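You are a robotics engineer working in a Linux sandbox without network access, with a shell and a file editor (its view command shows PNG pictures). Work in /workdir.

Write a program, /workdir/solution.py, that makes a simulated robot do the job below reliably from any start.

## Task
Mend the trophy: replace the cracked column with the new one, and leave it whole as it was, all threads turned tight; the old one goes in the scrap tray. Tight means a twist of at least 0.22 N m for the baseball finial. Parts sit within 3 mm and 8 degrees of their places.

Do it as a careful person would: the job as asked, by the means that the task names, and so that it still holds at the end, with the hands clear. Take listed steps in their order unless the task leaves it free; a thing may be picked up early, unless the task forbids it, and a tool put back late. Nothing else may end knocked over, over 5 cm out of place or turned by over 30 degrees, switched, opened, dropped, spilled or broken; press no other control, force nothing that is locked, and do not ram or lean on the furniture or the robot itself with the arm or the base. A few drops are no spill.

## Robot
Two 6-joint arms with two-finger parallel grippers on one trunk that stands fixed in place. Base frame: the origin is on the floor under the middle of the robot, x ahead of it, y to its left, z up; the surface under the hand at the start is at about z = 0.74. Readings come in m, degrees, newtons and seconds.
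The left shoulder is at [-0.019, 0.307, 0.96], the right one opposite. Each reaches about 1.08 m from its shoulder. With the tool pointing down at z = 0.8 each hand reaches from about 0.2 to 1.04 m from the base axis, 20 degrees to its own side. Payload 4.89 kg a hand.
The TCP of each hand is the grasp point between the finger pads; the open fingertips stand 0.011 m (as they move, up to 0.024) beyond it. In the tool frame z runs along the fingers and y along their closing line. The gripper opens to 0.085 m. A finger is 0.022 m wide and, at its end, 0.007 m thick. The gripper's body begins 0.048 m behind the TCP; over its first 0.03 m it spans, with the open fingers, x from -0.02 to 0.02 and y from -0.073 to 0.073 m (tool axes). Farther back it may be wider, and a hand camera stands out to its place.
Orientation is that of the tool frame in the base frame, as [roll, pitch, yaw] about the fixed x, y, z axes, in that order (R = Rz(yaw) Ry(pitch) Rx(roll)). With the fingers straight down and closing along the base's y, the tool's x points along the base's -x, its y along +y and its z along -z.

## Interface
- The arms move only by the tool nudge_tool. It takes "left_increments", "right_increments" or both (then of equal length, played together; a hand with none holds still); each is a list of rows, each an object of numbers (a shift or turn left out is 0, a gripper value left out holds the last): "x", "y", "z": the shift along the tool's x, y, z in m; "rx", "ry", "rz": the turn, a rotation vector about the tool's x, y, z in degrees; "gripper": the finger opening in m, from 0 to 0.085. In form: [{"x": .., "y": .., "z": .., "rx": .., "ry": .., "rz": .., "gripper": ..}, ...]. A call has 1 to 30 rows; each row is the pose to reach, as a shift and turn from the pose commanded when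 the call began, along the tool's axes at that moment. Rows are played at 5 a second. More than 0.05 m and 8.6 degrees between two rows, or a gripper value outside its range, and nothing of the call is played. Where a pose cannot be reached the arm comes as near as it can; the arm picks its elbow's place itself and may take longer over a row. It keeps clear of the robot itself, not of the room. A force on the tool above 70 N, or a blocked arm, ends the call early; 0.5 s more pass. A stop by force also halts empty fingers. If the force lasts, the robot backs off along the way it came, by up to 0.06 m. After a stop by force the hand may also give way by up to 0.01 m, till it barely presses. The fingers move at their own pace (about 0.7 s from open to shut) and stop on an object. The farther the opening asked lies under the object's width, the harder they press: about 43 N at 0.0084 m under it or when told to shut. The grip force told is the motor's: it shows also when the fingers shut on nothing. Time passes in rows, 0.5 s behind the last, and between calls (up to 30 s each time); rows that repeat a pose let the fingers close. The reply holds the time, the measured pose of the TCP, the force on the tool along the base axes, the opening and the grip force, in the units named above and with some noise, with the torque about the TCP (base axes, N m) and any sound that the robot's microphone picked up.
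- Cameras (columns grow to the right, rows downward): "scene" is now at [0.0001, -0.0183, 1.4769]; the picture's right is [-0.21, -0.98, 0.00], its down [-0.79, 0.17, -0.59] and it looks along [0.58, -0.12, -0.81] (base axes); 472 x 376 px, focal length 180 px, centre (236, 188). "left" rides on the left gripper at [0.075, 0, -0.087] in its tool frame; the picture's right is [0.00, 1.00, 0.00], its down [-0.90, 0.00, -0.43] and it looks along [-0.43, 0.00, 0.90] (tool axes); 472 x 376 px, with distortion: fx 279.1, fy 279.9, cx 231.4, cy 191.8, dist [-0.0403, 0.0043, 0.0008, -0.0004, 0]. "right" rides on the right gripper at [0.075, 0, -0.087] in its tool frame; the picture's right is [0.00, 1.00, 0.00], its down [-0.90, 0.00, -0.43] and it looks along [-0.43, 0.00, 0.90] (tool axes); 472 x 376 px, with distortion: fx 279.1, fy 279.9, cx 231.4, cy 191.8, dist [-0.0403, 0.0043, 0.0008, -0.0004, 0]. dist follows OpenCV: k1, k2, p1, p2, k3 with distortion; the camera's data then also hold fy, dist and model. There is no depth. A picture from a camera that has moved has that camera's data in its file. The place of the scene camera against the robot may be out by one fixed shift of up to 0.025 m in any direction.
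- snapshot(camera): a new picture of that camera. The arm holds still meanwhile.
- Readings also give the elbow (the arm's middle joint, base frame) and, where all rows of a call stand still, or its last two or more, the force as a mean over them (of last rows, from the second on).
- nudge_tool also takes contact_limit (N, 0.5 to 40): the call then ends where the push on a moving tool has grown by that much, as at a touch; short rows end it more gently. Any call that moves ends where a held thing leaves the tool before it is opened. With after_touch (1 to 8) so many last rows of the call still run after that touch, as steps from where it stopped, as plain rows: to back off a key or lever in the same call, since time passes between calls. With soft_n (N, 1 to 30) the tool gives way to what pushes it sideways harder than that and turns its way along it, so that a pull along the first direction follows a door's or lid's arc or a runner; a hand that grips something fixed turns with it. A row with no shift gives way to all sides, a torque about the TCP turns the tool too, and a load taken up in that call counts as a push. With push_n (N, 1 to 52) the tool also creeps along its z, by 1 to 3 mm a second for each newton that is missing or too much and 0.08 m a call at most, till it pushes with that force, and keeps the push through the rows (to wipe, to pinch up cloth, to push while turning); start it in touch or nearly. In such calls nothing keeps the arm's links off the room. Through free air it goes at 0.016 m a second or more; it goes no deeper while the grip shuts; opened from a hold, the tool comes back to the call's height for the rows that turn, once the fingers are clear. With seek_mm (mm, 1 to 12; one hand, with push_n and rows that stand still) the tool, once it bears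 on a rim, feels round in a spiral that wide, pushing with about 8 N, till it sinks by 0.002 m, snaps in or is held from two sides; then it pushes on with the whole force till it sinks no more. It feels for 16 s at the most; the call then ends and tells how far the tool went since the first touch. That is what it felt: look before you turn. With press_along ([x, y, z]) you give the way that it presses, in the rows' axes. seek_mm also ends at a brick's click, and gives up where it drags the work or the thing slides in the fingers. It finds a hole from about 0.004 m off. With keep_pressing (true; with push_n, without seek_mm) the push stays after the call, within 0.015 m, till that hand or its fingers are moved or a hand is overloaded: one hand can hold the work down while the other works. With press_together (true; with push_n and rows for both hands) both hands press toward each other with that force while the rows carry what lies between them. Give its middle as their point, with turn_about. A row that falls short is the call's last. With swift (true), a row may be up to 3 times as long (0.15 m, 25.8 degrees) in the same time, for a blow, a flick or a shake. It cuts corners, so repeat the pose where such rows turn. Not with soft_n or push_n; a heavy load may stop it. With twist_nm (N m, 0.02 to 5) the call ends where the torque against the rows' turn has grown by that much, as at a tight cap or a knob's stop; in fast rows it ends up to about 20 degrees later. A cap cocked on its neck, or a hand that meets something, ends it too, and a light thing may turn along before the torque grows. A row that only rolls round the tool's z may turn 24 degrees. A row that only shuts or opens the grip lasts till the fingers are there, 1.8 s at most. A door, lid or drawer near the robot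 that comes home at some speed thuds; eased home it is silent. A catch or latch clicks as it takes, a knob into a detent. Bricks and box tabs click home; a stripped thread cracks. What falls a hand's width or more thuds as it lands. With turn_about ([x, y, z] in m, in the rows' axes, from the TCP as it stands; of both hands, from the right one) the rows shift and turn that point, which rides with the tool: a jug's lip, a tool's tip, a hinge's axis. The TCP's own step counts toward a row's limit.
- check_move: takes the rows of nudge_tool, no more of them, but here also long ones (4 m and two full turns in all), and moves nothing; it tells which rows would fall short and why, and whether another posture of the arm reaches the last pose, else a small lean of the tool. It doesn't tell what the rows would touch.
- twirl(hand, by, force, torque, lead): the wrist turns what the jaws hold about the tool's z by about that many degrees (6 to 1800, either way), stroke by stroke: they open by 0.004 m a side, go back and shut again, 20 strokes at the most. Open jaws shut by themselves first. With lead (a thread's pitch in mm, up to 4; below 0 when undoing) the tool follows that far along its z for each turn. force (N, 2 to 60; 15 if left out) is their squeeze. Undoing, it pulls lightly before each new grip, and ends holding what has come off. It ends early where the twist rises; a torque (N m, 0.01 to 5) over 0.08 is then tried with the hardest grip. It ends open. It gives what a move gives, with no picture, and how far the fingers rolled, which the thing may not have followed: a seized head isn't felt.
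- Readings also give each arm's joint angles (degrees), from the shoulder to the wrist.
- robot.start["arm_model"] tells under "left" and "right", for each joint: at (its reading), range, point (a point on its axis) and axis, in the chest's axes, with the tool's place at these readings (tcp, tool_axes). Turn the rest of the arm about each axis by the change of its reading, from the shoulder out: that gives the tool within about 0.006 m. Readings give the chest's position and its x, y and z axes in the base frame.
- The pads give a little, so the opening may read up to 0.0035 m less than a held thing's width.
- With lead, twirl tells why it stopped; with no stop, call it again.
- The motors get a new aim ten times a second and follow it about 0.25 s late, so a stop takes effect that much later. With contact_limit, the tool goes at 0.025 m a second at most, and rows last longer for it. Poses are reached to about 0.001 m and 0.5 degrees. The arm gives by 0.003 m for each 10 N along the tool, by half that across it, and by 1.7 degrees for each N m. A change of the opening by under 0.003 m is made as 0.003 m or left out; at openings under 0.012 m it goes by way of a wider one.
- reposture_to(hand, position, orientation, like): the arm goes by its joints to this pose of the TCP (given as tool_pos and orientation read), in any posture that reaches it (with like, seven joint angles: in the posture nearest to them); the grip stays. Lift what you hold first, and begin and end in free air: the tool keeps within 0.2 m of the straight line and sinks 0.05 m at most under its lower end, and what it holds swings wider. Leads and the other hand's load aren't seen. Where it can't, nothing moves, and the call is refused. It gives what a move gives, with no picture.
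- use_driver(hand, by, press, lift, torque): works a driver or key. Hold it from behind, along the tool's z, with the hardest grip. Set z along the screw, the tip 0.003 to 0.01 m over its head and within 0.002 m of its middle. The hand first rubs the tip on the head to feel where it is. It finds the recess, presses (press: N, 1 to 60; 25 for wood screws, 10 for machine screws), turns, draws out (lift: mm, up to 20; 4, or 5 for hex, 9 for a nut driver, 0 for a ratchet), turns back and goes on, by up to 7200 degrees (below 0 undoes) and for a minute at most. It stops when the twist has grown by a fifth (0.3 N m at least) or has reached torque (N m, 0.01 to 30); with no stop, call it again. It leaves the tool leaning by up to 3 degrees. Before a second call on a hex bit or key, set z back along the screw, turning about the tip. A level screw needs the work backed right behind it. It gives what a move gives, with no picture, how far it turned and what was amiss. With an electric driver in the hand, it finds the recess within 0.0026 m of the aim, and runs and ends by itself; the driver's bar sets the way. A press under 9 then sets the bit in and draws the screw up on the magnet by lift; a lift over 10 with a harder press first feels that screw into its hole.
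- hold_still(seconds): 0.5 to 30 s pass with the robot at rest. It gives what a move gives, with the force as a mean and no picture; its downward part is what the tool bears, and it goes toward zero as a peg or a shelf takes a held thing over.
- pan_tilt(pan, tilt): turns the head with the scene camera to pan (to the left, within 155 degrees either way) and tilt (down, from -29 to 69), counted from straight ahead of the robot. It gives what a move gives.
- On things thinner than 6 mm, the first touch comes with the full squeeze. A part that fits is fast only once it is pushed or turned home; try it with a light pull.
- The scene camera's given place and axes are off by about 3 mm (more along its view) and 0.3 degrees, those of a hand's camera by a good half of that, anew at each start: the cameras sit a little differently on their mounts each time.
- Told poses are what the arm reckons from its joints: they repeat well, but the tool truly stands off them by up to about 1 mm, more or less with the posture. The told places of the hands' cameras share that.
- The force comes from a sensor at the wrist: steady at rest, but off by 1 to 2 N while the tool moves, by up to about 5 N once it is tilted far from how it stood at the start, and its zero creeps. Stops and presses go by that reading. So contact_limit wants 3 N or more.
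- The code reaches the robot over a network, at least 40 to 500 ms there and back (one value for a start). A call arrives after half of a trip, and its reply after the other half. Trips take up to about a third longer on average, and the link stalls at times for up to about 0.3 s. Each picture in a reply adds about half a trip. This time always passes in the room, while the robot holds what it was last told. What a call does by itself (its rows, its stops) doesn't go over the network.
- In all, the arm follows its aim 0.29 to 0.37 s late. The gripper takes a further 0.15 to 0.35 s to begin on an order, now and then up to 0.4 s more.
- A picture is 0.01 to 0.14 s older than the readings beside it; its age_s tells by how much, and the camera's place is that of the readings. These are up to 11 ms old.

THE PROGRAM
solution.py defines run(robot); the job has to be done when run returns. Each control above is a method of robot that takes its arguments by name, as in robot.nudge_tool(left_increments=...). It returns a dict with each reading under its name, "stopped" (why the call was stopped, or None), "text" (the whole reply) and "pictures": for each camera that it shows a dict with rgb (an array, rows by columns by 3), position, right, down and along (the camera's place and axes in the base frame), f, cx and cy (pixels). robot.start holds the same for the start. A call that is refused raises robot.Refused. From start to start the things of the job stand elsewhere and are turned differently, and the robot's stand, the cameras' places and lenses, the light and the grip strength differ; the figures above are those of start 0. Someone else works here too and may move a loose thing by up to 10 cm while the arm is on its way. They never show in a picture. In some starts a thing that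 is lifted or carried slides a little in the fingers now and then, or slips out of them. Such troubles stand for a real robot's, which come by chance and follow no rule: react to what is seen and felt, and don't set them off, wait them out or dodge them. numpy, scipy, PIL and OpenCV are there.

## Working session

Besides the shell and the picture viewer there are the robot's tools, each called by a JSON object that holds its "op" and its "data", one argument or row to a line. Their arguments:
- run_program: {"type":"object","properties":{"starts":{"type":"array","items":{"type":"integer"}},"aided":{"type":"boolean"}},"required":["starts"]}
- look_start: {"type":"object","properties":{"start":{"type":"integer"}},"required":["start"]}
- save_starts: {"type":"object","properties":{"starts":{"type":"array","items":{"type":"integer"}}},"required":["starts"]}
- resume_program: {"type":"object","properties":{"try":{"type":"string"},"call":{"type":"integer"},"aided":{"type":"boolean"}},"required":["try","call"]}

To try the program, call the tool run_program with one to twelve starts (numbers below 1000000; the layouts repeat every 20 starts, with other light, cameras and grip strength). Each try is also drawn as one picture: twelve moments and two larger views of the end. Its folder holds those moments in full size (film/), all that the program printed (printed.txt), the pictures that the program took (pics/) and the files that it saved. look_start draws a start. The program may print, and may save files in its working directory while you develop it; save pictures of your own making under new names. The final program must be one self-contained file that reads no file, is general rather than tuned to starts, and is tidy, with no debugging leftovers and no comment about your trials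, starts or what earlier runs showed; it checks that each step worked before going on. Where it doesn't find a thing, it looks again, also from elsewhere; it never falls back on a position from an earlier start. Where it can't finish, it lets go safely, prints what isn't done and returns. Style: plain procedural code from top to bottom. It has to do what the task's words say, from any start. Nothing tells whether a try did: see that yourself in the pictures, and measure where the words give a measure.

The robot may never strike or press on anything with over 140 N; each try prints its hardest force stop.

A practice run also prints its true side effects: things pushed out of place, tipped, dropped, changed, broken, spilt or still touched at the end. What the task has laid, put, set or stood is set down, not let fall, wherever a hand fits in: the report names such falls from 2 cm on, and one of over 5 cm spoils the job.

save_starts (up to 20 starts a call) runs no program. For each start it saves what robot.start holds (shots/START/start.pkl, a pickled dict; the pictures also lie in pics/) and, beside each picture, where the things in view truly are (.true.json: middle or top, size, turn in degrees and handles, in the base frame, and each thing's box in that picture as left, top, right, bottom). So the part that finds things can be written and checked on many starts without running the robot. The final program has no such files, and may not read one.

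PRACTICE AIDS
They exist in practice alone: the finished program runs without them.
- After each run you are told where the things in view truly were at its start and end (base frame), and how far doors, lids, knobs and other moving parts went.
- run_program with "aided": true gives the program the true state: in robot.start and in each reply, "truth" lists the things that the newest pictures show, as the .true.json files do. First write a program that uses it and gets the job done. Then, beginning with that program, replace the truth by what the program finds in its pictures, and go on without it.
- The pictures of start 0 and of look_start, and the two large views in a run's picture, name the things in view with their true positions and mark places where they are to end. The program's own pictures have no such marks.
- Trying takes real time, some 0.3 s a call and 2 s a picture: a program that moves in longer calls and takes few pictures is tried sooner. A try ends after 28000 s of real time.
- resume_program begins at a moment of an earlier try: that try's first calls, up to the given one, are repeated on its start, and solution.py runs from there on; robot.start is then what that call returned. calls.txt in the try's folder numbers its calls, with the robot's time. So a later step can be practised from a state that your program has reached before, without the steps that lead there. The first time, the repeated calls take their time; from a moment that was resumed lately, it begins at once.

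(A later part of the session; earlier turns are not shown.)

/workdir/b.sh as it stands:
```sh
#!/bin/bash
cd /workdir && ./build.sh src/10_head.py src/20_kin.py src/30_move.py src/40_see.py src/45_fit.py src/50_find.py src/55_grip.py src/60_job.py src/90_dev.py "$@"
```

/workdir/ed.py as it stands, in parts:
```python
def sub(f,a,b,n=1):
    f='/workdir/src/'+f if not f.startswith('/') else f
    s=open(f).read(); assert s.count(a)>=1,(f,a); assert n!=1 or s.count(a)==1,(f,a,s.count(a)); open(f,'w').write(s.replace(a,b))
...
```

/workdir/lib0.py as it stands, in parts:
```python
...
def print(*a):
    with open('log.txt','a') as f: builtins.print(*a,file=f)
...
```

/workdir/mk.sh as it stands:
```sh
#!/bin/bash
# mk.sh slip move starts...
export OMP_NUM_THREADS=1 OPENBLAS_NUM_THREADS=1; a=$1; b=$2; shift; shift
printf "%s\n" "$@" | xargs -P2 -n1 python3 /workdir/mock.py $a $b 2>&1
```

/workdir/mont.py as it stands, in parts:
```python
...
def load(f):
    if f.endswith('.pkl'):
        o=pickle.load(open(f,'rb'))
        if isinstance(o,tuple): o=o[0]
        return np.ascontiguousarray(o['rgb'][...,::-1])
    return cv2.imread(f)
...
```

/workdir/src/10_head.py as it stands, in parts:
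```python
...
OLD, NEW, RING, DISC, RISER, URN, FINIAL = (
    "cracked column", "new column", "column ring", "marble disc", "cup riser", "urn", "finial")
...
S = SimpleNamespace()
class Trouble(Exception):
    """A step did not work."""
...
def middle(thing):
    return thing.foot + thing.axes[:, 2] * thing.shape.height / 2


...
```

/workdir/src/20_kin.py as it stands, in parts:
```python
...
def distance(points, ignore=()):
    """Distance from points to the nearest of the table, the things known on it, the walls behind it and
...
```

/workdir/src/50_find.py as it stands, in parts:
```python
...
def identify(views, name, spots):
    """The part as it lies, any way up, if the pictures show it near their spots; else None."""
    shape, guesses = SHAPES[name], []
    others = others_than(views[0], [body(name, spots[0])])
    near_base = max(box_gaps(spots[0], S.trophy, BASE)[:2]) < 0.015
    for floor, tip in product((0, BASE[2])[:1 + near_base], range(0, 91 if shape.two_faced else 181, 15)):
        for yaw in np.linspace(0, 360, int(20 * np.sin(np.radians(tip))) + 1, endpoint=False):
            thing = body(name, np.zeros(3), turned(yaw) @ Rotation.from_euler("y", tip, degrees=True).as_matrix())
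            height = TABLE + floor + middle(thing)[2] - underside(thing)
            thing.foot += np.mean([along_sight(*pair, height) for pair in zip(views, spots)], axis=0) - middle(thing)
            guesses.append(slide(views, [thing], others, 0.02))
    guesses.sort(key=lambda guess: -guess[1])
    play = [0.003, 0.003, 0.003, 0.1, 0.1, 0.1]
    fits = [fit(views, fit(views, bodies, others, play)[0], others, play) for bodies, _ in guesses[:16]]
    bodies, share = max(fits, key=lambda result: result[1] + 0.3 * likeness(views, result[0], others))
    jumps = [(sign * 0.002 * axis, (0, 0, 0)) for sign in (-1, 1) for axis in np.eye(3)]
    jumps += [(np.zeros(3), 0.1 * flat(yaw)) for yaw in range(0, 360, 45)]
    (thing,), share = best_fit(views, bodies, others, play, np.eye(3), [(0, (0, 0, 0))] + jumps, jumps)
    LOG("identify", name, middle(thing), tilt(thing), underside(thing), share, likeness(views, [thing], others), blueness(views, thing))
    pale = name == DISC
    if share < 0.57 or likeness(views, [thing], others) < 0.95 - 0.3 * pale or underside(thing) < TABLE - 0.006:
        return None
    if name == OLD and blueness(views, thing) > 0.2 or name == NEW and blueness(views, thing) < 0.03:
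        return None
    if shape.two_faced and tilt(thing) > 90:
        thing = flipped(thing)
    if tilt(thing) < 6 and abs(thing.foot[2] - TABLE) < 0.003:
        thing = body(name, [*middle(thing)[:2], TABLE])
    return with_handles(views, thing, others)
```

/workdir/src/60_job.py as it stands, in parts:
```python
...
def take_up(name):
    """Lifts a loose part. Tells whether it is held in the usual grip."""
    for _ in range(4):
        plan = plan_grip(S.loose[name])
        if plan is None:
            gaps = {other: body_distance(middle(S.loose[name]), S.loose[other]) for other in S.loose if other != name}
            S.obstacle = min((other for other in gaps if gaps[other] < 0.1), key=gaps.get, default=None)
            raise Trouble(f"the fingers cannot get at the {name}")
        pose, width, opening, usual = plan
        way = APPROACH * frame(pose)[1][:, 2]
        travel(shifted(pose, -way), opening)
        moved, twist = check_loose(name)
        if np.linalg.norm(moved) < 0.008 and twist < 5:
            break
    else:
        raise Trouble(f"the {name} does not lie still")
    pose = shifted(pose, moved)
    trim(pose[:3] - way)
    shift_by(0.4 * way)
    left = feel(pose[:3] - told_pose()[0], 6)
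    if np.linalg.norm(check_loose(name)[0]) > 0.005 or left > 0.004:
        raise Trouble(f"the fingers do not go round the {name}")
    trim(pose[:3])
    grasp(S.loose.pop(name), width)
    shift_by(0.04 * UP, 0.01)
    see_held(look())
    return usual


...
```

```bash
cd /workdir; grep -v "^  play\|^route\|^      |" /tmp/mock/0/log.txt | grep -n -B3 -A28 "MOCK SLIP" | cut -c1-220 | head -120; grep MOCK /tmp/mock/0/log.txt | grep -v slide
```

```text
58-LOOK 025_clear_away.take_off_right_marble-disc real 16 cpu 16
59-see_trophy [-0.0216, -0.0133] -67.0 0.8561000227928162 1.9149
60-see_held marble disc [-0.2646, -0.029, 0.7153] [-0.0218, -0.1208, 0.0111] 0.8166000247001648
61:MOCK SLIP marble disc
62-MOCK landed marble disc [ 0.482 -0.51   0.747] 0
63-TROUBLE the marble disc slipped out of the fingers
64-STEP regroup marble disc
65-LOOK 026_regroup.look_at_right_none real 17 cpu 17
66-on_rod marble disc [-2.2912, -2.1713, -0.0] 0.18690000474452972 0.3683
67-see_trophy [0.06, 0.3777] -67.0 0.8824999928474426 1.9271
68-STEP search marble disc
69-LOOK 027_search.look_at_right_none real 17 cpu 18
70-LOOK 028_inspect.look_at_right_none real 18 cpu 18
71-LOOK 029_inspect.look_at_right_none real 18 cpu 18
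72-identify marble disc [0.4817, -0.5097, 0.7473] 0.5084 0.74 0.8672999739646912 1.8509 0.0
73-STEP clear_away column ring
74-LOOK 030_take_off.check_trophy_right_none real 24 cpu 25
75-see_trophy [0.1853, 0.0792] -67.0 0.8587999939918518 1.9297
76-LOOK 031_take_off.check_trophy_right_none real 25 cpu 25
77-see_trophy [-0.0111, -0.0055] -66.9 0.8860999941825867 1.9585
78-LOOK 032_clear_away.take_off_right_column-ring real 25 cpu 25
79-see_trophy [0.0462, 0.0063] -66.9 0.8084999918937683 1.9223
80-see_held column ring [-0.5554, 0.0279, 1.1329] [-0.0509, -0.5388, 0.0259] 0.9908000230789185
81:MOCK SLIP column ring
82-MOCK landed column ring [ 0.511 -0.294  0.746] 0
83-TROUBLE the column ring slipped out of the fingers
84-STEP regroup column ring
85-LOOK 033_regroup.look_at_right_none real 27 cpu 27
86-on_rod column ring [-2.4013, -0.1905, -0.0] 0.3569999933242798 0.4822
87-see_trophy [-0.2959, -0.0254] -66.9 0.8402000069618225 1.9384
88-STEP search column ring
89-LOOK 034_search.look_at_right_none real 27 cpu 28
90-LOOK 035_search.look_at_right_none real 28 cpu 28
91-LOOK 036_inspect.look_at_right_none real 28 cpu 28
92-LOOK 037_inspect.look_at_right_none real 28 cpu 28
93-identify column ring [0.5047, -0.1792, 0.7675] 19.5 0.7545 0.7174000144004822 0.942 0.0
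94-LOOK 038_inspect.look_at_right_none real 34 cpu 34
95-LOOK 039_inspect.look_at_right_none real 34 cpu 34
96-identify column ring [0.5055, -0.1806, 0.7656] 25.0 0.7509 0.7092999815940857 0.9746 0.0
97-STEP scrap cracked column
98-LOOK 040_locate_tray.look_at_right_none real 40 cpu 40
99-tray [0.5, 0.2, 89.0]
100-LOOK 041_take_off.check_trophy_right_none real 40 cpu 40
101-see_trophy [0.4724, -0.0058] -67.0 0.8977000117301941 1.9189
102-LOOK 042_take_off.check_trophy_right_none real 40 cpu 40
103-see_trophy [-0.2059, -0.0077] -66.9 0.8917999863624573 1.9128
104-LOOK 043_scrap.take_off_right_cracked-column real 40 cpu 40
105-see_trophy [0.144, -0.0032] -67.0 0.9174000024795532 1.9045
106-see_held cracked column [-0.0901, -0.0324, 0.4494] [-0.0203, 0.0233, 0.0142] 0.8812999725341797
107-LOOK 044_scrap.set_down_right_cracked-column real 41 cpu 41
108-see_held cracked column [0.001, 0.0198, -0.0024] [0.0308, -0.0108, -0.0216] 0.8873000144958496
109-LOOK 045_scrap.set_down_right_none real 42 cpu 42
MOCK SLIP marble disc
MOCK landed marble disc [ 0.482 -0.51   0.747] 0
MOCK SLIP column ring
MOCK landed column ring [ 0.511 -0.294  0.746] 0
```

```bash
cd /workdir; grep -v "^  play\|^route\|^      |" /tmp/mock/0/log.txt | head -58 | cut -c1-200; cat v2.py; cat ed.py; python3 - <<'E'
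import pickle,numpy as np
p,t,s=pickle.load(open('/tmp/mock/0/038_inspect.look_at_right_none.pkl','rb'))
for k,v in s['loose'].items(): print(k,v.foot.round(3))
print(s['trophy'],s['spot'],s['stack'])
E
```

```text
survey [0.615, -0.14, 0.0] [0.8, -0.3, -88.8] [0.5, 0.2, 91.5] [0.5, -0.2, -68.0]
LOOK 001_locate_trophy.look_at_right_none real 0 cpu 1
locate 1.6846
LOOK 002_survey.locate_trophy_right_none real 1 cpu 1
LOOK 003_survey.locate_trophy_right_none real 1 cpu 2
LOOK 004_survey.locate_trophy_right_none real 1 cpu 2
calibrate [0.5, -0.2, -67.0] 0.8073999881744385 [0.0147, -0.0929, 1.3969, 0.0607, -0.4488, -0.0547]
STEP search new column
LOOK 005_search.look_at_right_none real 3 cpu 3
LOOK 006_inspect.look_at_right_none real 3 cpu 4
LOOK 007_inspect.look_at_right_none real 3 cpu 4
identify new column [0.5111, -0.4331, 0.7751] 0.0975 0.74 0.8374000191688538 1.9833 0.6043
STEP clear_away finial
LOOK 008_lower_over_finial.check_trophy_right_none real 8 cpu 8
see_trophy [0.0129, 0.011] -67.0 0.7861999869346619 1.5459
loosen False [0.4, 0.4, 0.4, 0, 0]
LOOK 009_clear_away.unscrew_right_finial real 9 cpu 9
see_trophy [-0.0213, -0.0272] -67.0 0.7922000288963318 1.6121
LOOK 010_clear_away.set_down_right_finial real 9 cpu 10
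see_held finial [-0.4306, -0.0368, 0.6106] [-0.0049, 0.4284, 0.0] 0.9793999791145325
LOOK 011_clear_away.set_down_right_none real 10 cpu 10
see_part finial [-0.0152, 0.0889, -0.0] 0.9106000065803528 1.7786
STEP clear_away urn
LOOK 012_take_off.check_trophy_right_none real 10 cpu 10
see_trophy [0.0119, 0.0964] -66.9 0.7843000292778015 1.6561
handles 1.0 7.1
LOOK 013_take_off.check_trophy_right_none real 10 cpu 11
see_trophy [-0.0595, -0.0385] -66.9 0.8080999851226807 1.573
LOOK 014_take_off.check_trophy_right_none real 11 cpu 11
see_trophy [-0.0181, 0.0393] -66.9 0.8607000112533569 1.71
LOOK 015_clear_away.take_off_right_urn real 11 cpu 11
see_trophy [-0.0656, -0.0609] -67.0 0.7060999870300293 1.4397
see_held urn [-0.3209, -0.0299, 0.7116] [-0.0601, 0.0228, 0.0] 0.9599000215530396
handles -2.0 4.5
LOOK 016_clear_away.set_down_right_urn real 12 cpu 12
see_held urn [-0.0335, -0.0157, 0.0217] [0.0522, -0.0469, 0.0] 0.9803000092506409
handles 2.0 11.0
LOOK 017_clear_away.set_down_right_none real 13 cpu 13
see_part urn [-0.2173, -0.1996, -0.0] 0.9889000058174133 1.9504
handles -1.0 13.1
STEP clear_away cup riser
LOOK 018_take_off.check_trophy_right_none real 13 cpu 13
see_trophy [0.516, 0.0938] -67.0 0.8264999985694885 1.709
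LOOK 019_take_off.check_trophy_right_none real 13 cpu 13
see_trophy [-0.0488, -0.0222] -67.0 0.847100019454956 1.8136
LOOK 020_clear_away.take_off_right_cup-riser real 13 cpu 14
see_trophy [0.0348, 0.003] -67.0 0.8177000284194946 1.7611
see_held cup riser [-0.0829, -0.0294, 0.4747] [-0.1108, 0.0442, 0.0565] 0.9016000032424927
LOOK 021_clear_away.set_down_right_cup-riser real 15 cpu 15
see_held cup riser [0.0054, 0.0232, -0.0084] [0.0746, -0.0252, -0.038] 0.9180999994277954
LOOK 022_clear_away.set_down_right_none real 15 cpu 16
see_part cup riser [0.1493, 0.3738, 0.0] 0.9355000257492065 1.7383
STEP clear_away marble disc
LOOK 023_take_off.check_trophy_right_none real 15 cpu 16
see_trophy [-0.2612, -0.4677] -67.1 0.8019999861717224 1.6984
LOOK 024_take_off.check_trophy_right_none real 16 cpu 16
see_trophy [0.0127, 0.0195] -67.0 0.8233000040054321 1.8482
LOOK 025_clear_away.take_off_right_marble-disc real 16 cpu 16
"""loader for runs made by the full program (state pickled with each picture)"""
import numpy as np,cv2,pickle,glob,sys,re,os,time,copy
exec(''.join(open(f'/workdir/src/{n}.py').read() for n in ('10_head','20_kin','30_move','40_see','45_fit','50_find','55_grip')))
LOGS=[]
def LOG(*a): LOGS.append(a)
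TN={'trophy urn':URN,'baseball finial':FINIAL}
_tab={}
def get(f):
    pic,T,st=pickle.load(open(f,'rb'))
    vars(S).clear(); vars(S).update(st); S.blocked=st.get('blocked',[])
    d=os.path.dirname(f); cam='right' if '_right_' in f else 'scene'
    if 'table' not in st:
        if d not in _tab:
            p,_,s2=pickle.load(open(sorted(glob.glob(d+'/*_scene_*.pkl'))[0],'rb')); _tab[d]=find_table(make_view({'pictures':{'scene':p}},'scene'))
        S.table=_tab[d]
    v=make_view(dict(st['reply'],pictures={cam:pic}),cam); v.rgb=pic['rgb']; v.f=f; v.T={TN.get(t['name'],t['name']):t for t in T or []}
    return v
def draw(v,bodies,others=(),col=(0,255,0),text=None,pad=8):
    p,a,o=lines(v,bodies,others)
    if len(p)==0: return np.zeros((460,460,3),np.uint8)
    px=project(v,p); lo,hi=px.min(0),px.max(0); c=(lo+hi)/2; h=(hi-lo).max()/2+pad
    k=460/(2*h); M=np.array([[-k,0,230+k*c[0]],[0,-k,230+k*c[1]]])
    im=cv2.warpAffine(np.ascontiguousarray(v.rgb[...,::-1]).astype(np.uint8),M,(460,460),flags=cv2.INTER_CUBIC)
    for q,oo in zip(px@M[:,:2].T+M[:,2],o): cv2.circle(im,(int(round(q[0])),int(round(q[1]))),1,col if oo>=0 else (255,255,0),-1)
    cv2.putText(im,v.f.split('/')[-2][4:]+'/'+v.f.split('/')[-1][:14]+' '+(text or ''),(3,12),0,0.45,(255,255,255),1)
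    return im
def sheet(ims,out,cols=4,scale=1.0):
    ims=[cv2.resize(i,None,fx=scale,fy=scale,interpolation=cv2.INTER_AREA) for i in ims]
    while len(ims)%cols: ims.append(np.zeros_like(ims[0]))
    cv2.imwrite(out,np.vstack([np.hstack(ims[k:k+cols]) for k in range(0,len(ims),cols)]))
def sub(f,a,b,n=1):
    f='/workdir/src/'+f if not f.startswith('/') else f
    s=open(f).read(); assert s.count(a)>=1,(f,a); assert n!=1 or s.count(a)==1,(f,a,s.count(a)); open(f,'w').write(s.replace(a,b))
def func(f,name,text):
    """replaces a top-level function"""
    import re
    f='/workdir/src/'+f; s=open(f).read()
    m=re.search(r'^def '+name+r'\(.*?(?=^def |^# -----|\Z)',s,re.S|re.M); assert m,(f,name)
    tail=m.group(0)[len(m.group(0).rstrip('\n')):]
    open(f,'w').write(s[:m.start()]+(text.strip('\n')+tail if text else '')+s[m.end():])
new column [ 0.511 -0.433  0.74 ]
finial [ 0.573 -0.314  0.74 ]
urn [ 0.433 -0.034  0.74 ]
cup riser [ 0.573 -0.014  0.74 ]
marble disc [ 0.482 -0.51   0.74 ]
[  0.50307872  -0.17991693 -66.92102091] [ 0.63673812 -0.5643837   1.00551119] ['cracked column']
```

```bash
cd /workdir; python3 - <<'E'
from ed import *
sub('50_find.py','''    if name == OLD and blueness''','''    if distance(middle(thing), ("table", "tray", name)) < 0:  # that is a piece of something else
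        return None
    if name == OLD and blueness''')
sub('60_job.py','''            raise Trouble(f"the fingers cannot get at the {name}")''','''            del S.loose[name]  # it is looked for anew
            raise Trouble(f"the fingers cannot get at the {name}")''')
E
grep -n "S.obstacle\|lost_parts" src/60_job.py; ./b.sh; ./mk.sh 0.004 0.003 0 4
```

```text
185:            S.obstacle = min((other for other in gaps if gaps[other] < 0.1), key=gaps.get, default=None)
439:def lost_parts():
451:    S.obstacle = None
518:    S.stack += [lost for lost in lost_parts() if on_rod(view, lost)][:1]
532:    if lost_parts():
533:        return search, lost_parts()[0]
534:    if S.obstacle:
535:        return move_aside, S.obstacle
576:    S.table = S.leaflet = S.tray = S.trophy = S.held = S.fallen = S.in_doubt = S.obstacle = None
1766 solution.py
4 OK sim 773 calls 312 pics 102 cpu 74 room 0.005 gap 0.005 540 | 22:MOVED new column [ 0.041 -0.017  0.   ]; 24:MOVED new column [-0.04  -0.069  0.   ]; 203:SLIP cup riser; 203:let fall on rod cup riser 0.0157; 231:SLIP cup riser; 231:landed cup riser [ 0.426 -0.164  0.753] 0; 350:MOVED finial [-0.032  0.004  0.   ]; 419:SLIP column ring; 419:let fall on rod column ring 0.0257 | cup riser slipped out of the fingers. cup riser slipped out of the fingers. column ring slipped out of the fingers. finial is not where it was. done 
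0 OK sim 849 calls 332 pics 114 cpu 87 room -0.013 gap 0.003 205 | 230:SLIP marble disc; 230:landed marble disc [ 0.482 -0.51   0.747] 0; 266:SLIP column ring; 266:landed column ring [ 0.511 -0.294  0.746] 0; 345:MOVED new column [0.011 0.057 0.   ]; 507:MOVED finial [0.022 0.004 0.   ]; 512:MOVED finial [ 0.044 -0.044  0.   ]; 523:SLIP cup riser; 523:let fall on rod cup riser 0.026; 546:SLIP cup riser; 546:let fall on rod cup riser 0.0785; 565:SLIP cup riser; 565:let fall on rod cup riser 0.0118 | marble disc slipped out of the fingers. column ring slipped out of the fingers. new column is not where it was. cup riser slipped out of the fingers. cup riser slipped out of the fingers. cup riser slipped out of the fingers. finial is not where it was. done 
```

{"op": "run_program", "data": {
  "starts": [33,27,32,20,38,47,40,41,42,43,44,45],
  "aided": true
}}

```text
start 33: the program ran to its end; ended at 721 s after 360 calls; force stops 0; side effects: none; picture: runs/017_start33/film.png
truly, at the start (base frame, m): trophy base middle [0.399, -0.188, 0.849], turned -132.0 degrees; new column middle [0.383, -0.331, 0.775], turned -154.0 degrees; marble disc middle [0.399, -0.188, 0.866], turned -132.0 degrees; cup riser middle [0.399, -0.188, 0.886], turned -132.0 degrees; trophy urn middle [0.399, -0.188, 0.923], turned -132.0 degrees; baseball finial middle [0.399, -0.188, 0.971], turned -132.0 degrees; cracked column middle [0.399, -0.188, 0.812], turned -132.0 degrees; scrap top [0.41, 0.19, 0.744], turned -90.0 degrees
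truly, at the end (base frame, m): trophy base middle [0.399, -0.188, 0.849], turned -133.0 degrees; new column middle [0.399, -0.187, 0.812], turned -164.0 degrees; marble disc middle [0.399, -0.187, 0.866], turned -116.0 degrees; cup riser middle [0.399, -0.188, 0.886], turned -141.0 degrees; trophy urn middle [0.399, -0.188, 0.923], turned -134.0 degrees; baseball finial middle [0.399, -0.188, 0.971], turned 29.0 degrees; cracked column middle [0.412, 0.192, 0.779], turned -61.0 degrees; scrap top [0.41, 0.19, 0.744], turned -90.0 degrees; trophy leaflet middle [0.661, -0.268, 0.873], turned -76.0 degrees
The trophy is mended, and the cracked column is in the scrap tray.

start 27: the program ran to its end; ended at 789 s after 390 calls; force stops 0; side effects: none; picture: runs/017_start27/film.png
truly, at the start (base frame, m): trophy base middle [0.348, -0.324, 0.849], turned -52.0 degrees; new column middle [0.475, -0.258, 0.775], turned 43.0 degrees; column ring middle [0.348, -0.324, 0.853], turned -52.0 degrees; marble disc middle [0.348, -0.324, 0.866], turned -52.0 degrees; cup riser middle [0.348, -0.324, 0.886], turned -52.0 degrees; trophy urn middle [0.348, -0.324, 0.923], turned -52.0 degrees; baseball finial middle [0.348, -0.324, 0.971], turned -52.0 degrees; cracked column middle [0.348, -0.324, 0.812], turned -52.0 degrees; scrap top [0.41, 0.09, 0.744], turned -90.0 degrees; scrap tray middle [0.41, 0.09, 0.755], turned -90.0 degrees
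truly, at the end (base frame, m): trophy base middle [0.348, -0.323, 0.849], turned -50.0 degrees; new column middle [0.348, -0.323, 0.812], turned 23.0 degrees; column ring middle [0.348, -0.322, 0.853], turned 48.0 degrees; marble disc middle [0.348, -0.323, 0.866], turned 78.0 degrees; cup riser middle [0.348, -0.323, 0.886], turned -33.0 degrees; trophy urn middle [0.348, -0.323, 0.923], turned -49.0 degrees; baseball finial middle [0.348, -0.323, 0.971], turned -113.0 degrees; cracked column middle [0.412, 0.09, 0.779], turned 93.0 degrees; scrap top [0.41, 0.09, 0.744], turned -90.0 degrees
The trophy is mended, and the cracked column is in the scrap tray.

start 32: the program ran to its end; ended at 703 s after 363 calls; force stops 0; side effects: none; picture: runs/017_start32/film.png
truly, at the start (base frame, m): trophy base middle [0.431, -0.166, 0.849], turned -86.0 degrees; new column middle [0.543, -0.146, 0.775], turned -153.0 degrees; column ring middle [0.431, -0.166, 0.853], turned -86.0 degrees; marble disc middle [0.431, -0.166, 0.866], turned -86.0 degrees; cup riser middle [0.431, -0.166, 0.886], turned -86.0 degrees; trophy urn middle [0.431, -0.166, 0.923], turned -86.0 degrees; baseball finial middle [0.431, -0.166, 0.971], turned -86.0 degrees; cracked column middle [0.431, -0.166, 0.812], turned -86.0 degrees; scrap top [0.467, 0.046, 0.744], turned -166.0 degrees; scrap tray middle [0.467, 0.046, 0.755], turned -166.0 degrees
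truly, at the end (base frame, m): trophy base middle [0.43, -0.165, 0.849], turned -86.0 degrees; new column middle [0.43, -0.165, 0.812], turned -41.0 degrees; column ring middle [0.43, -0.164, 0.853], turned -101.0 degrees; marble disc middle [0.43, -0.165, 0.866], turned -56.0 degrees; cup riser middle [0.43, -0.165, 0.886], turned -98.0 degrees; trophy urn middle [0.43, -0.164, 0.923], turned -84.0 degrees; baseball finial middle [0.43, -0.165, 0.971], turned 87.0 degrees; cracked column middle [0.469, 0.046, 0.779], turned -90.0 degrees; scrap top [0.467, 0.046, 0.744], turned -166.0 degrees; trophy leaflet middle [0.74, -0.132, 0.873], turned -73.0 degrees; scrap tray middle [0.467, 0.046, 0.755], turned -166.0 degrees
Mishap: something is in the way of the finial.
Mishap: something is in the way of the finial.
Mishap: the marble disc slipped out of the fingers.
The trophy is mended, and the cracked column is in the scrap tray.

start 20: the program ran to its end; ended at 937 s after 469 calls; force stops 0; side effects: none; picture: runs/017_start20/film.png
truly, at the start (base frame, m): trophy base middle [0.502, -0.18, 0.849], turned -67.0 degrees; new column middle [0.511, -0.433, 0.775], turned 19.0 degrees; column ring middle [0.502, -0.18, 0.853], turned -67.0 degrees; marble disc middle [0.502, -0.18, 0.866], turned -67.0 degrees; cup riser middle [0.502, -0.18, 0.886], turned -67.0 degrees; trophy urn middle [0.502, -0.18, 0.923], turned -67.0 degrees; baseball finial middle [0.502, -0.18, 0.971], turned -67.0 degrees; cracked column middle [0.502, -0.18, 0.812], turned -67.0 degrees; scrap top [0.46, 0.19, 0.744], turned -90.0 degrees; trophy leaflet middle [0.766, -0.281, 0.873], turned -86.0 degrees
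truly, at the end (base frame, m): trophy base middle [0.502, -0.18, 0.849], turned -67.0 degrees; new column middle [0.503, -0.18, 0.812], turned -153.0 degrees; column ring middle [0.503, -0.18, 0.853], turned -140.0 degrees; marble disc middle [0.503, -0.18, 0.866], turned -59.0 degrees; cup riser middle [0.503, -0.18, 0.886], turned -29.0 degrees; trophy urn middle [0.502, -0.18, 0.923], turned -67.0 degrees; baseball finial middle [0.502, -0.18, 0.971], turned 117.0 degrees; cracked column middle [0.463, 0.188, 0.779], turned 31.0 degrees; scrap top [0.46, 0.19, 0.744], turned -90.0 degrees; trophy leaflet middle [0.766, -0.281, 0.873], turned -86.0 degrees
Mishap: the new column slipped out of the fingers.
Mishap: the new column slipped out of the fingers.
Mishap: the new column slipped out of the fingers.
Mishap: the new column slipped out of the fingers.
The trophy is mended, and the cracked column is in the scrap tray.

start 38: the program ran to its end; ended at 751 s after 358 calls; force stops 0; side effects: none; picture: runs/017_start38/film.png
truly, at the start (base frame, m): trophy base middle [0.56, -0.208, 0.849], turned -76.0 degrees; new column middle [0.518, -0.348, 0.775], turned -22.0 degrees; column ring middle [0.56, -0.208, 0.853], turned -76.0 degrees; marble disc middle [0.56, -0.208, 0.866], turned -76.0 degrees; cup riser middle [0.56, -0.208, 0.886], turned -76.0 degrees; trophy urn middle [0.56, -0.208, 0.923], turned -76.0 degrees; baseball finial middle [0.56, -0.208, 0.971], turned -76.0 degrees; cracked column middle [0.56, -0.208, 0.812], turned -76.0 degrees; scrap top [0.46, 0.14, 0.744], turned -90.0 degrees
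truly, at the end (base frame, m): trophy base middle [0.561, -0.208, 0.849], turned -75.0 degrees; new column middle [0.561, -0.208, 0.812], turned 2.0 degrees; column ring middle [0.561, -0.208, 0.853], turned 174.0 degrees; marble disc middle [0.561, -0.208, 0.866], turned -68.0 degrees; cup riser middle [0.561, -0.208, 0.886], turned -63.0 degrees; trophy urn middle [0.56, -0.208, 0.923], turned -75.0 degrees; baseball finial middle [0.561, -0.208, 0.971], turned -144.0 degrees; cracked column middle [0.463, 0.141, 0.779], turned 18.0 degrees; scrap top [0.46, 0.14, 0.744], turned -90.0 degrees; trophy leaflet middle [0.811, -0.166, 0.873], turned -75.0 degrees
The trophy is mended, and the cracked column is in the scrap tray.

start 47: the program ran to its end; ended at 823 s after 441 calls; force stops 0; side effects: none; picture: runs/017_start47/film.png
truly, at the start (base frame, m): trophy base middle [0.35, -0.321, 0.849], turned -55.0 degrees; new column middle [0.475, -0.258, 0.775], turned 43.0 degrees; column ring middle [0.35, -0.321, 0.853], turned -55.0 degrees; marble disc middle [0.35, -0.321, 0.866], turned -55.0 degrees; cup riser middle [0.35, -0.321, 0.886], turned -55.0 degrees; trophy urn middle [0.349, -0.321, 0.923], turned -55.0 degrees; baseball finial middle [0.35, -0.321, 0.971], turned -55.0 degrees; cracked column middle [0.35, -0.321, 0.812], turned -55.0 degrees; scrap top [0.41, 0.09, 0.744], turned -90.0 degrees
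truly, at the end (base frame, m): trophy base middle [0.35, -0.32, 0.849], turned -48.0 degrees; new column middle [0.349, -0.321, 0.812], turned 44.0 degrees; column ring middle [0.349, -0.321, 0.853], turned -27.0 degrees; marble disc middle [0.35, -0.321, 0.866], turned -13.0 degrees; cup riser middle [0.349, -0.321, 0.886], turned -48.0 degrees; trophy urn middle [0.349, -0.32, 0.923], turned -47.0 degrees; baseball finial middle [0.35, -0.32, 0.971], turned -159.0 degrees; cracked column middle [0.412, 0.09, 0.779], turned -58.0 degrees; scrap top [0.41, 0.09, 0.744], turned -90.0 degrees
Mishap: the urn is not where it was.
Mishap: the urn's handles do not lie along the base.
The trophy is mended, and the cracked column is in the scrap tray.

start 40: the program ran to its end; ended at 682 s after 359 calls; force stops 0; side effects: none; picture: runs/017_start40/film.png
truly, at the start (base frame, m): trophy base middle [0.503, -0.18, 0.849], turned -67.0 degrees; new column middle [0.511, -0.433, 0.775], turned 19.0 degrees; column ring middle [0.503, -0.18, 0.853], turned -67.0 degrees; marble disc middle [0.503, -0.18, 0.866], turned -67.0 degrees; cup riser middle [0.503, -0.18, 0.886], turned -67.0 degrees; trophy urn middle [0.503, -0.18, 0.923], turned -67.0 degrees; baseball finial middle [0.503, -0.18, 0.971], turned -67.0 degrees; cracked column middle [0.503, -0.18, 0.812], turned -67.0 degrees; scrap top [0.46, 0.19, 0.744], turned -90.0 degrees
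truly, at the end (base frame, m): trophy base middle [0.502, -0.18, 0.849], turned -51.0 degrees; new column middle [0.502, -0.18, 0.812], turned 68.0 degrees; column ring middle [0.502, -0.181, 0.853], turned -50.0 degrees; marble disc middle [0.502, -0.181, 0.866], turned -30.0 degrees; cup riser middle [0.502, -0.18, 0.886], turned -59.0 degrees; trophy urn middle [0.502, -0.18, 0.923], turned -50.0 degrees; baseball finial middle [0.502, -0.18, 0.971], turned 175.0 degrees; cracked column middle [0.462, 0.189, 0.779], turned -2.0 degrees; scrap top [0.46, 0.19, 0.744], turned -90.0 degrees; trophy leaflet middle [0.766, -0.281, 0.873], turned -86.0 degrees
The trophy is mended, and the cracked column is in the scrap tray.

start 41: the program ran to its end; ended at 719 s after 367 calls; force stops 0; side effects: none; picture: runs/017_start41/film.png
truly, at the start (base frame, m): trophy base middle [0.313, -0.1, 0.849], turned -121.0 degrees; new column middle [0.529, -0.001, 0.775], turned -43.0 degrees; marble disc middle [0.313, -0.1, 0.866], turned -121.0 degrees; cup riser middle [0.313, -0.1, 0.886], turned -121.0 degrees; trophy urn middle [0.313, -0.1, 0.923], turned -121.0 degrees; baseball finial middle [0.313, -0.1, 0.971], turned -121.0 degrees; cracked column middle [0.313, -0.1, 0.812], turned -121.0 degrees; scrap top [0.41, 0.24, 0.744], turned -90.0 degrees; scrap tray middle [0.41, 0.24, 0.755], turned -90.0 degrees
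truly, at the end (base frame, m): trophy base middle [0.314, -0.101, 0.849], turned -120.0 degrees; new column middle [0.314, -0.1, 0.812], turned -35.0 degrees; marble disc middle [0.314, -0.1, 0.866], turned -113.0 degrees; cup riser middle [0.314, -0.101, 0.886], turned -141.0 degrees; trophy urn middle [0.314, -0.101, 0.923], turned -119.0 degrees; baseball finial middle [0.314, -0.101, 0.971], turned -77.0 degrees; cracked column middle [0.412, 0.242, 0.779], turned 10.0 degrees; scrap top [0.41, 0.24, 0.744], turned -90.0 degrees
The trophy is mended, and the cracked column is in the scrap tray.

start 42: the program ran to its end; ended at 817 s after 383 calls; force stops 0; side effects: none; picture: runs/017_start42/film.png
truly, at the start (base frame, m): trophy base middle [0.504, -0.028, 0.849], turned -77.0 degrees; new column middle [0.396, -0.395, 0.775], turned 83.0 degrees; column ring middle [0.504, -0.028, 0.853], turned -77.0 degrees; marble disc middle [0.504, -0.028, 0.866], turned -77.0 degrees; cup riser middle [0.504, -0.028, 0.886], turned -77.0 degrees; trophy urn middle [0.504, -0.028, 0.923], turned -77.0 degrees; baseball finial middle [0.504, -0.028, 0.971], turned -77.0 degrees; cracked column middle [0.504, -0.028, 0.812], turned -77.0 degrees; scrap top [0.41, 0.24, 0.744], turned -90.0 degrees; trophy leaflet middle [0.723, -0.085, 0.873], turned -95.0 degrees
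truly, at the end (base frame, m): trophy base middle [0.503, -0.028, 0.849], turned -77.0 degrees; new column middle [0.504, -0.028, 0.812], turned 178.0 degrees; column ring middle [0.503, -0.028, 0.853], turned -92.0 degrees; marble disc middle [0.503, -0.028, 0.866], turned -113.0 degrees; cup riser middle [0.504, -0.028, 0.886], turned -83.0 degrees; trophy urn middle [0.503, -0.028, 0.923], turned -78.0 degrees; baseball finial middle [0.503, -0.028, 0.971], turned 96.0 degrees; cracked column middle [0.413, 0.241, 0.779], turned -52.0 degrees; scrap top [0.41, 0.24, 0.744], turned -90.0 degrees; trophy leaflet middle [0.723, -0.085, 0.873], turned -95.0 degrees
Mishap: the column ring is not where it was.
The trophy is mended, and the cracked column is in the scrap tray.

start 43: the program ran to its end; ended at 676 s after 346 calls; force stops 0; side effects: none; picture: runs/017_start43/film.png
truly, at the start (base frame, m): trophy base middle [0.453, -0.159, 0.849], turned -98.0 degrees; new column middle [0.353, -0.371, 0.775], turned -22.0 degrees; marble disc middle [0.453, -0.159, 0.866], turned -98.0 degrees; cup riser middle [0.453, -0.159, 0.886], turned -98.0 degrees; trophy urn middle [0.453, -0.159, 0.923], turned -98.0 degrees; baseball finial middle [0.453, -0.159, 0.971], turned -98.0 degrees; cracked column middle [0.453, -0.159, 0.812], turned -98.0 degrees; scrap top [0.41, 0.24, 0.744], turned -90.0 degrees
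truly, at the end (base frame, m): trophy base middle [0.453, -0.159, 0.849], turned -98.0 degrees; new column middle [0.454, -0.158, 0.812], turned -51.0 degrees; marble disc middle [0.453, -0.158, 0.866], turned -67.0 degrees; cup riser middle [0.453, -0.159, 0.886], turned -117.0 degrees; trophy urn middle [0.454, -0.158, 0.923], turned -99.0 degrees; baseball finial middle [0.453, -0.159, 0.971], turned 50.0 degrees; cracked column middle [0.412, 0.242, 0.779], turned -51.0 degrees; scrap top [0.41, 0.24, 0.744], turned -90.0 degrees; trophy leaflet middle [0.656, -0.214, 0.873], turned -88.0 degrees
The trophy is mended, and the cracked column is in the scrap tray.

start 44: the program ran to its end; ended at 2214 s after 982 calls; force stops 0; side effects: none; picture: runs/017_start44/film.png
truly, at the start (base frame, m): trophy base middle [0.407, -0.303, 0.849], turned -23.0 degrees; new column middle [0.572, -0.429, 0.775], turned 74.0 degrees; column ring middle [0.407, -0.303, 0.853], turned -23.0 degrees; marble disc middle [0.407, -0.303, 0.866], turned -23.0 degrees; cup riser middle [0.407, -0.303, 0.886], turned -23.0 degrees; trophy urn middle [0.407, -0.303, 0.923], turned -23.0 degrees; baseball finial middle [0.407, -0.303, 0.971], turned -23.0 degrees; cracked column middle [0.407, -0.303, 0.812], turned -23.0 degrees; scrap top [0.46, 0.19, 0.744], turned -90.0 degrees
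truly, at the end (base frame, m): trophy base middle [0.408, -0.301, 0.849], turned -22.0 degrees; new column middle [0.407, -0.301, 0.812], turned 132.0 degrees; column ring middle [0.408, -0.301, 0.853], turned -19.0 degrees; marble disc middle [0.408, -0.301, 0.866], turned 66.0 degrees; cup riser middle [0.408, -0.302, 0.886], turned -87.0 degrees; trophy urn middle [0.408, -0.302, 0.923], turned -23.0 degrees; baseball finial middle [0.408, -0.301, 0.971], turned 177.0 degrees; cracked column middle [0.462, 0.19, 0.779], turned 150.0 degrees; scrap top [0.46, 0.19, 0.744], turned -90.0 degrees
Mishap: the marble disc slipped out of the fingers.
Mishap: the marble disc slipped out of the fingers.
Mishap: the urn's handles do not lie along the base.
Mishap: the finial got tight before it was home.
Mishap: the finial got tight before it was home.
Mishap: the finial does not stay put in the fingers.
Mishap: the finial is not where it was.
Mishap: the urn's handles do not lie along the base.
Mishap: the finial slipped out of the fingers.
The trophy is mended, and the cracked column is in the scrap tray.

start 45: the program ran to its end; ended at 750 s after 369 calls; force stops 0; side effects: none; picture: runs/017_start45/film.png
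truly, at the start (base frame, m): trophy base middle [0.604, -0.21, 0.849], turned -114.0 degrees; new column middle [0.448, -0.094, 0.775], turned 41.0 degrees; column ring middle [0.604, -0.21, 0.853], turned -114.0 degrees; marble disc middle [0.604, -0.21, 0.866], turned -114.0 degrees; cup riser middle [0.604, -0.21, 0.886], turned -114.0 degrees; trophy urn middle [0.604, -0.21, 0.923], turned -114.0 degrees; baseball finial middle [0.604, -0.21, 0.971], turned -114.0 degrees; cracked column middle [0.604, -0.21, 0.812], turned -114.0 degrees; scrap top [0.46, 0.24, 0.744], turned -90.0 degrees; scrap tray middle [0.46, 0.24, 0.755], turned -90.0 degrees
truly, at the end (base frame, m): trophy base middle [0.604, -0.21, 0.849], turned -114.0 degrees; new column middle [0.604, -0.21, 0.812], turned 32.0 degrees; column ring middle [0.604, -0.209, 0.853], turned -68.0 degrees; marble disc middle [0.605, -0.21, 0.866], turned -80.0 degrees; cup riser middle [0.605, -0.21, 0.886], turned -148.0 degrees; trophy urn middle [0.604, -0.21, 0.923], turned -114.0 degrees; baseball finial middle [0.604, -0.21, 0.971], turned 75.0 degrees; cracked column middle [0.462, 0.241, 0.779], turned -71.0 degrees; scrap top [0.46, 0.24, 0.744], turned -90.0 degrees; trophy leaflet middle [0.809, -0.028, 0.873], turned -88.0 degrees
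Mishap: the marble disc slipped out of the fingers.
The trophy is mended, and the cracked column is in the scrap tray.
```

```bash
cd /workdir; cat tr.sh lg.sh; for s in 33 27 32 20 38 47 40 41 42 43 44 45; do echo "== $s"; grep -h "^loosen\|^torques [^ ]*[0-9]\|^finial turned" runs/017_start$s/log.txt | cut -c1-90 | tr '\n' ';'; echo; grep -c "^probe" runs/017_start$s/log.txt; done
```

```text
#!/bin/bash
# tr.sh run pattern before [after]
grep -m${5:-1} -B$3 -A${4:-0} "$2" runs/$1/log.txt | ./lg.sh 250 | sed -e 's/ cpu [0-9]*//' -e 's/ j7 [-0-9.]*//' 
#!/bin/bash
sed -e 's/real [0-9]* //' -e 's/the force on the tool changed by as much as was asked.*/FORCE/' -e 's/stopped in//' -e 's/(right hand)//' -e "s/{'contact_limit': \([0-9.]*\)}/CL\1/" -e "s/'//g" -e 's/; the commanded pose.*//' | grep -v "^      |  row" | cut -c1-${1:-240}
== 33
loosen False [0.12, 0.06, 0.03, 0.02, 0.03];finial turned 0.005;torques [0.35, 0.39, 0.45, 0.42, 0.58];
6
== 27
loosen False [0.34, 0.48, 0.52, 0.36, 0.34];loosen True [0.2, 0.32, 0.26, 0.23, 0.23];loosen False [0.22, 0.14, 0.04, 0.07, 0.06];finial turned 0.0047;torques [0.23, 0.34, 0.3, 0.24, 0.39];
8
== 32
loosen False [0.12, 0.06, 0.04, 0.03, 0.05];finial turned 0.0048;torques [0.37, 0.35, 0.26, 0.42, 0.38];
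6
== 20
loosen False [0.11, 0.08, 0.02, 0.04, 0.04];finial turned 0.0058;torques [0.38, 0.41, 0.34, 0.48, 0.53];
6
== 38
loosen False [0.12, 0.09, 0.05, 0.05, 0.06];finial turned 0.0053;torques [0.36, 0.36, 0.15, 0.49, 0.48];
6
== 47
loosen False [0.28, 0.36, 0.59, 0.42, 0.36];loosen True [0.25, 0.4, 0.31, 0.25, 0.22];loosen False [0.18, 0.1, 0.07, 0.06, 0.06];finial turned 0.0048;torques [0.35, 0.47, 0.19, 0.5, 0.64];
8
== 40
loosen False [0.13, 0.08, 0.05, 0.03, 0.04];finial turned 0.0054;torques [0.42, 0.38, 0.43, 0.57, 0.52];
6
== 41
loosen False [0.11, 0.06, 0.05, 0.05, 0.04];finial turned 0.0046;torques [0.24, 0.35, 0.34, 0.26, 0.42];
8
== 42
loosen False [0.13, 0.06, 0.07, 0.06, 0.06];finial turned 0.0056;torques [0.24, 0.36, 0.31, 0.39, 0.5];
7
== 43
loosen False [0.12, 0.09, 0.05, 0.05, 0.04];finial turned 0.0056;torques [0.38, 0.48, 0.47, 0.34, 0.3];
6
== 44
loosen False [0.11, 0.08, 0.05, 0.05, 0.05];finial turned 0.0056;torques [0.39, 0.57, 0.66, 0.65, 0.49];loosen False [0.49, 0.32, 0.21, 0.12, 0.08];finial turned 0.005;torques [0.31, 0.47, 0.48, 0.54, 0.72];loosen False [0.5, 0.47, 0.3, 0.17, 0.11];loosen True [0.25, 0.12, 0.13, 0.13, 0.12];loosen False [0.04, 0.04, 0.05, 0.04, 0.03];finial turned 0.0048;torques [0.42, 0.58, 0.74, 0.56, 0.42];loosen False [0.48, 0.32, 0.19, 0.11, 0.06];finial turned 0.0055;torques [0.37, 0.47, 0.57, 0.67, 0.56];
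11
== 45
loosen False [0.13, 0.08, 0.05, 0.04, 0.05];finial turned 0.0054;torques [0.3, 0.27, 0.4, 0.47, 0.37];
6
```

```bash
cd /workdir; grep -n "STEP\|base \[" runs/017_start40/log.txt | sed -E 's/; .*//' | cut -c1-100 | head -60
```

```text
4:      = base [0.503, -0.18, 0.849] y-67.0 t0
18:STEP search new column
29:STEP clear_away finial
57:      = base [0.501, -0.18, 0.85] y-64.0 t1
60:      = base [0.501, -0.18, 0.85] y-65.0 t1
62:      = base [0.501, -0.179, 0.85] y-65.0 t1
64:      = base [0.5, -0.18, 0.849] y-65.0 t0
67:      = base [0.5, -0.18, 0.85] y-65.0 t0
69:      = base [0.503, -0.181, 0.85] y-60.0 t0
71:      = base [0.502, -0.181, 0.85] y-59.0 t1
75:      = base [0.503, -0.181, 0.849] y-60.0 t0
79:      = base [0.503, -0.18, 0.849] y-60.0 t0
81:      = base [0.501, -0.18, 0.85] y-54.0 t1
85:      = base [0.5, -0.18, 0.85] y-54.0 t1
87:      = base [0.499, -0.181, 0.849] y-54.0 t0
90:      = base [0.5, -0.181, 0.849] y-54.0 t0
92:      = base [0.502, -0.18, 0.85] y-51.0 t0
94:      = base [0.501, -0.18, 0.85] y-51.0 t1
96:      = base [0.501, -0.18, 0.85] y-51.0 t0
98:      = base [0.502, -0.18, 0.849] y-51.0 t0
141:STEP clear_away urn
180:STEP clear_away cup riser
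212:STEP clear_away marble disc
245:STEP clear_away column ring
276:STEP scrap cracked column
313:STEP mount new column
359:STEP mount column ring
405:STEP mount marble disc
450:STEP mount cup riser
492:STEP mount urn
541:STEP mount finial
589:STEP tighten finial
625:      = base [0.503, -0.18, 0.849] y-51.0 t0
627:      = base [0.502, -0.18, 0.849] y-51.0 t0
671:      = base [0.503, -0.18, 0.849] y-51.0 t0
674:      = base [0.502, -0.18, 0.849] y-51.0 t0
```

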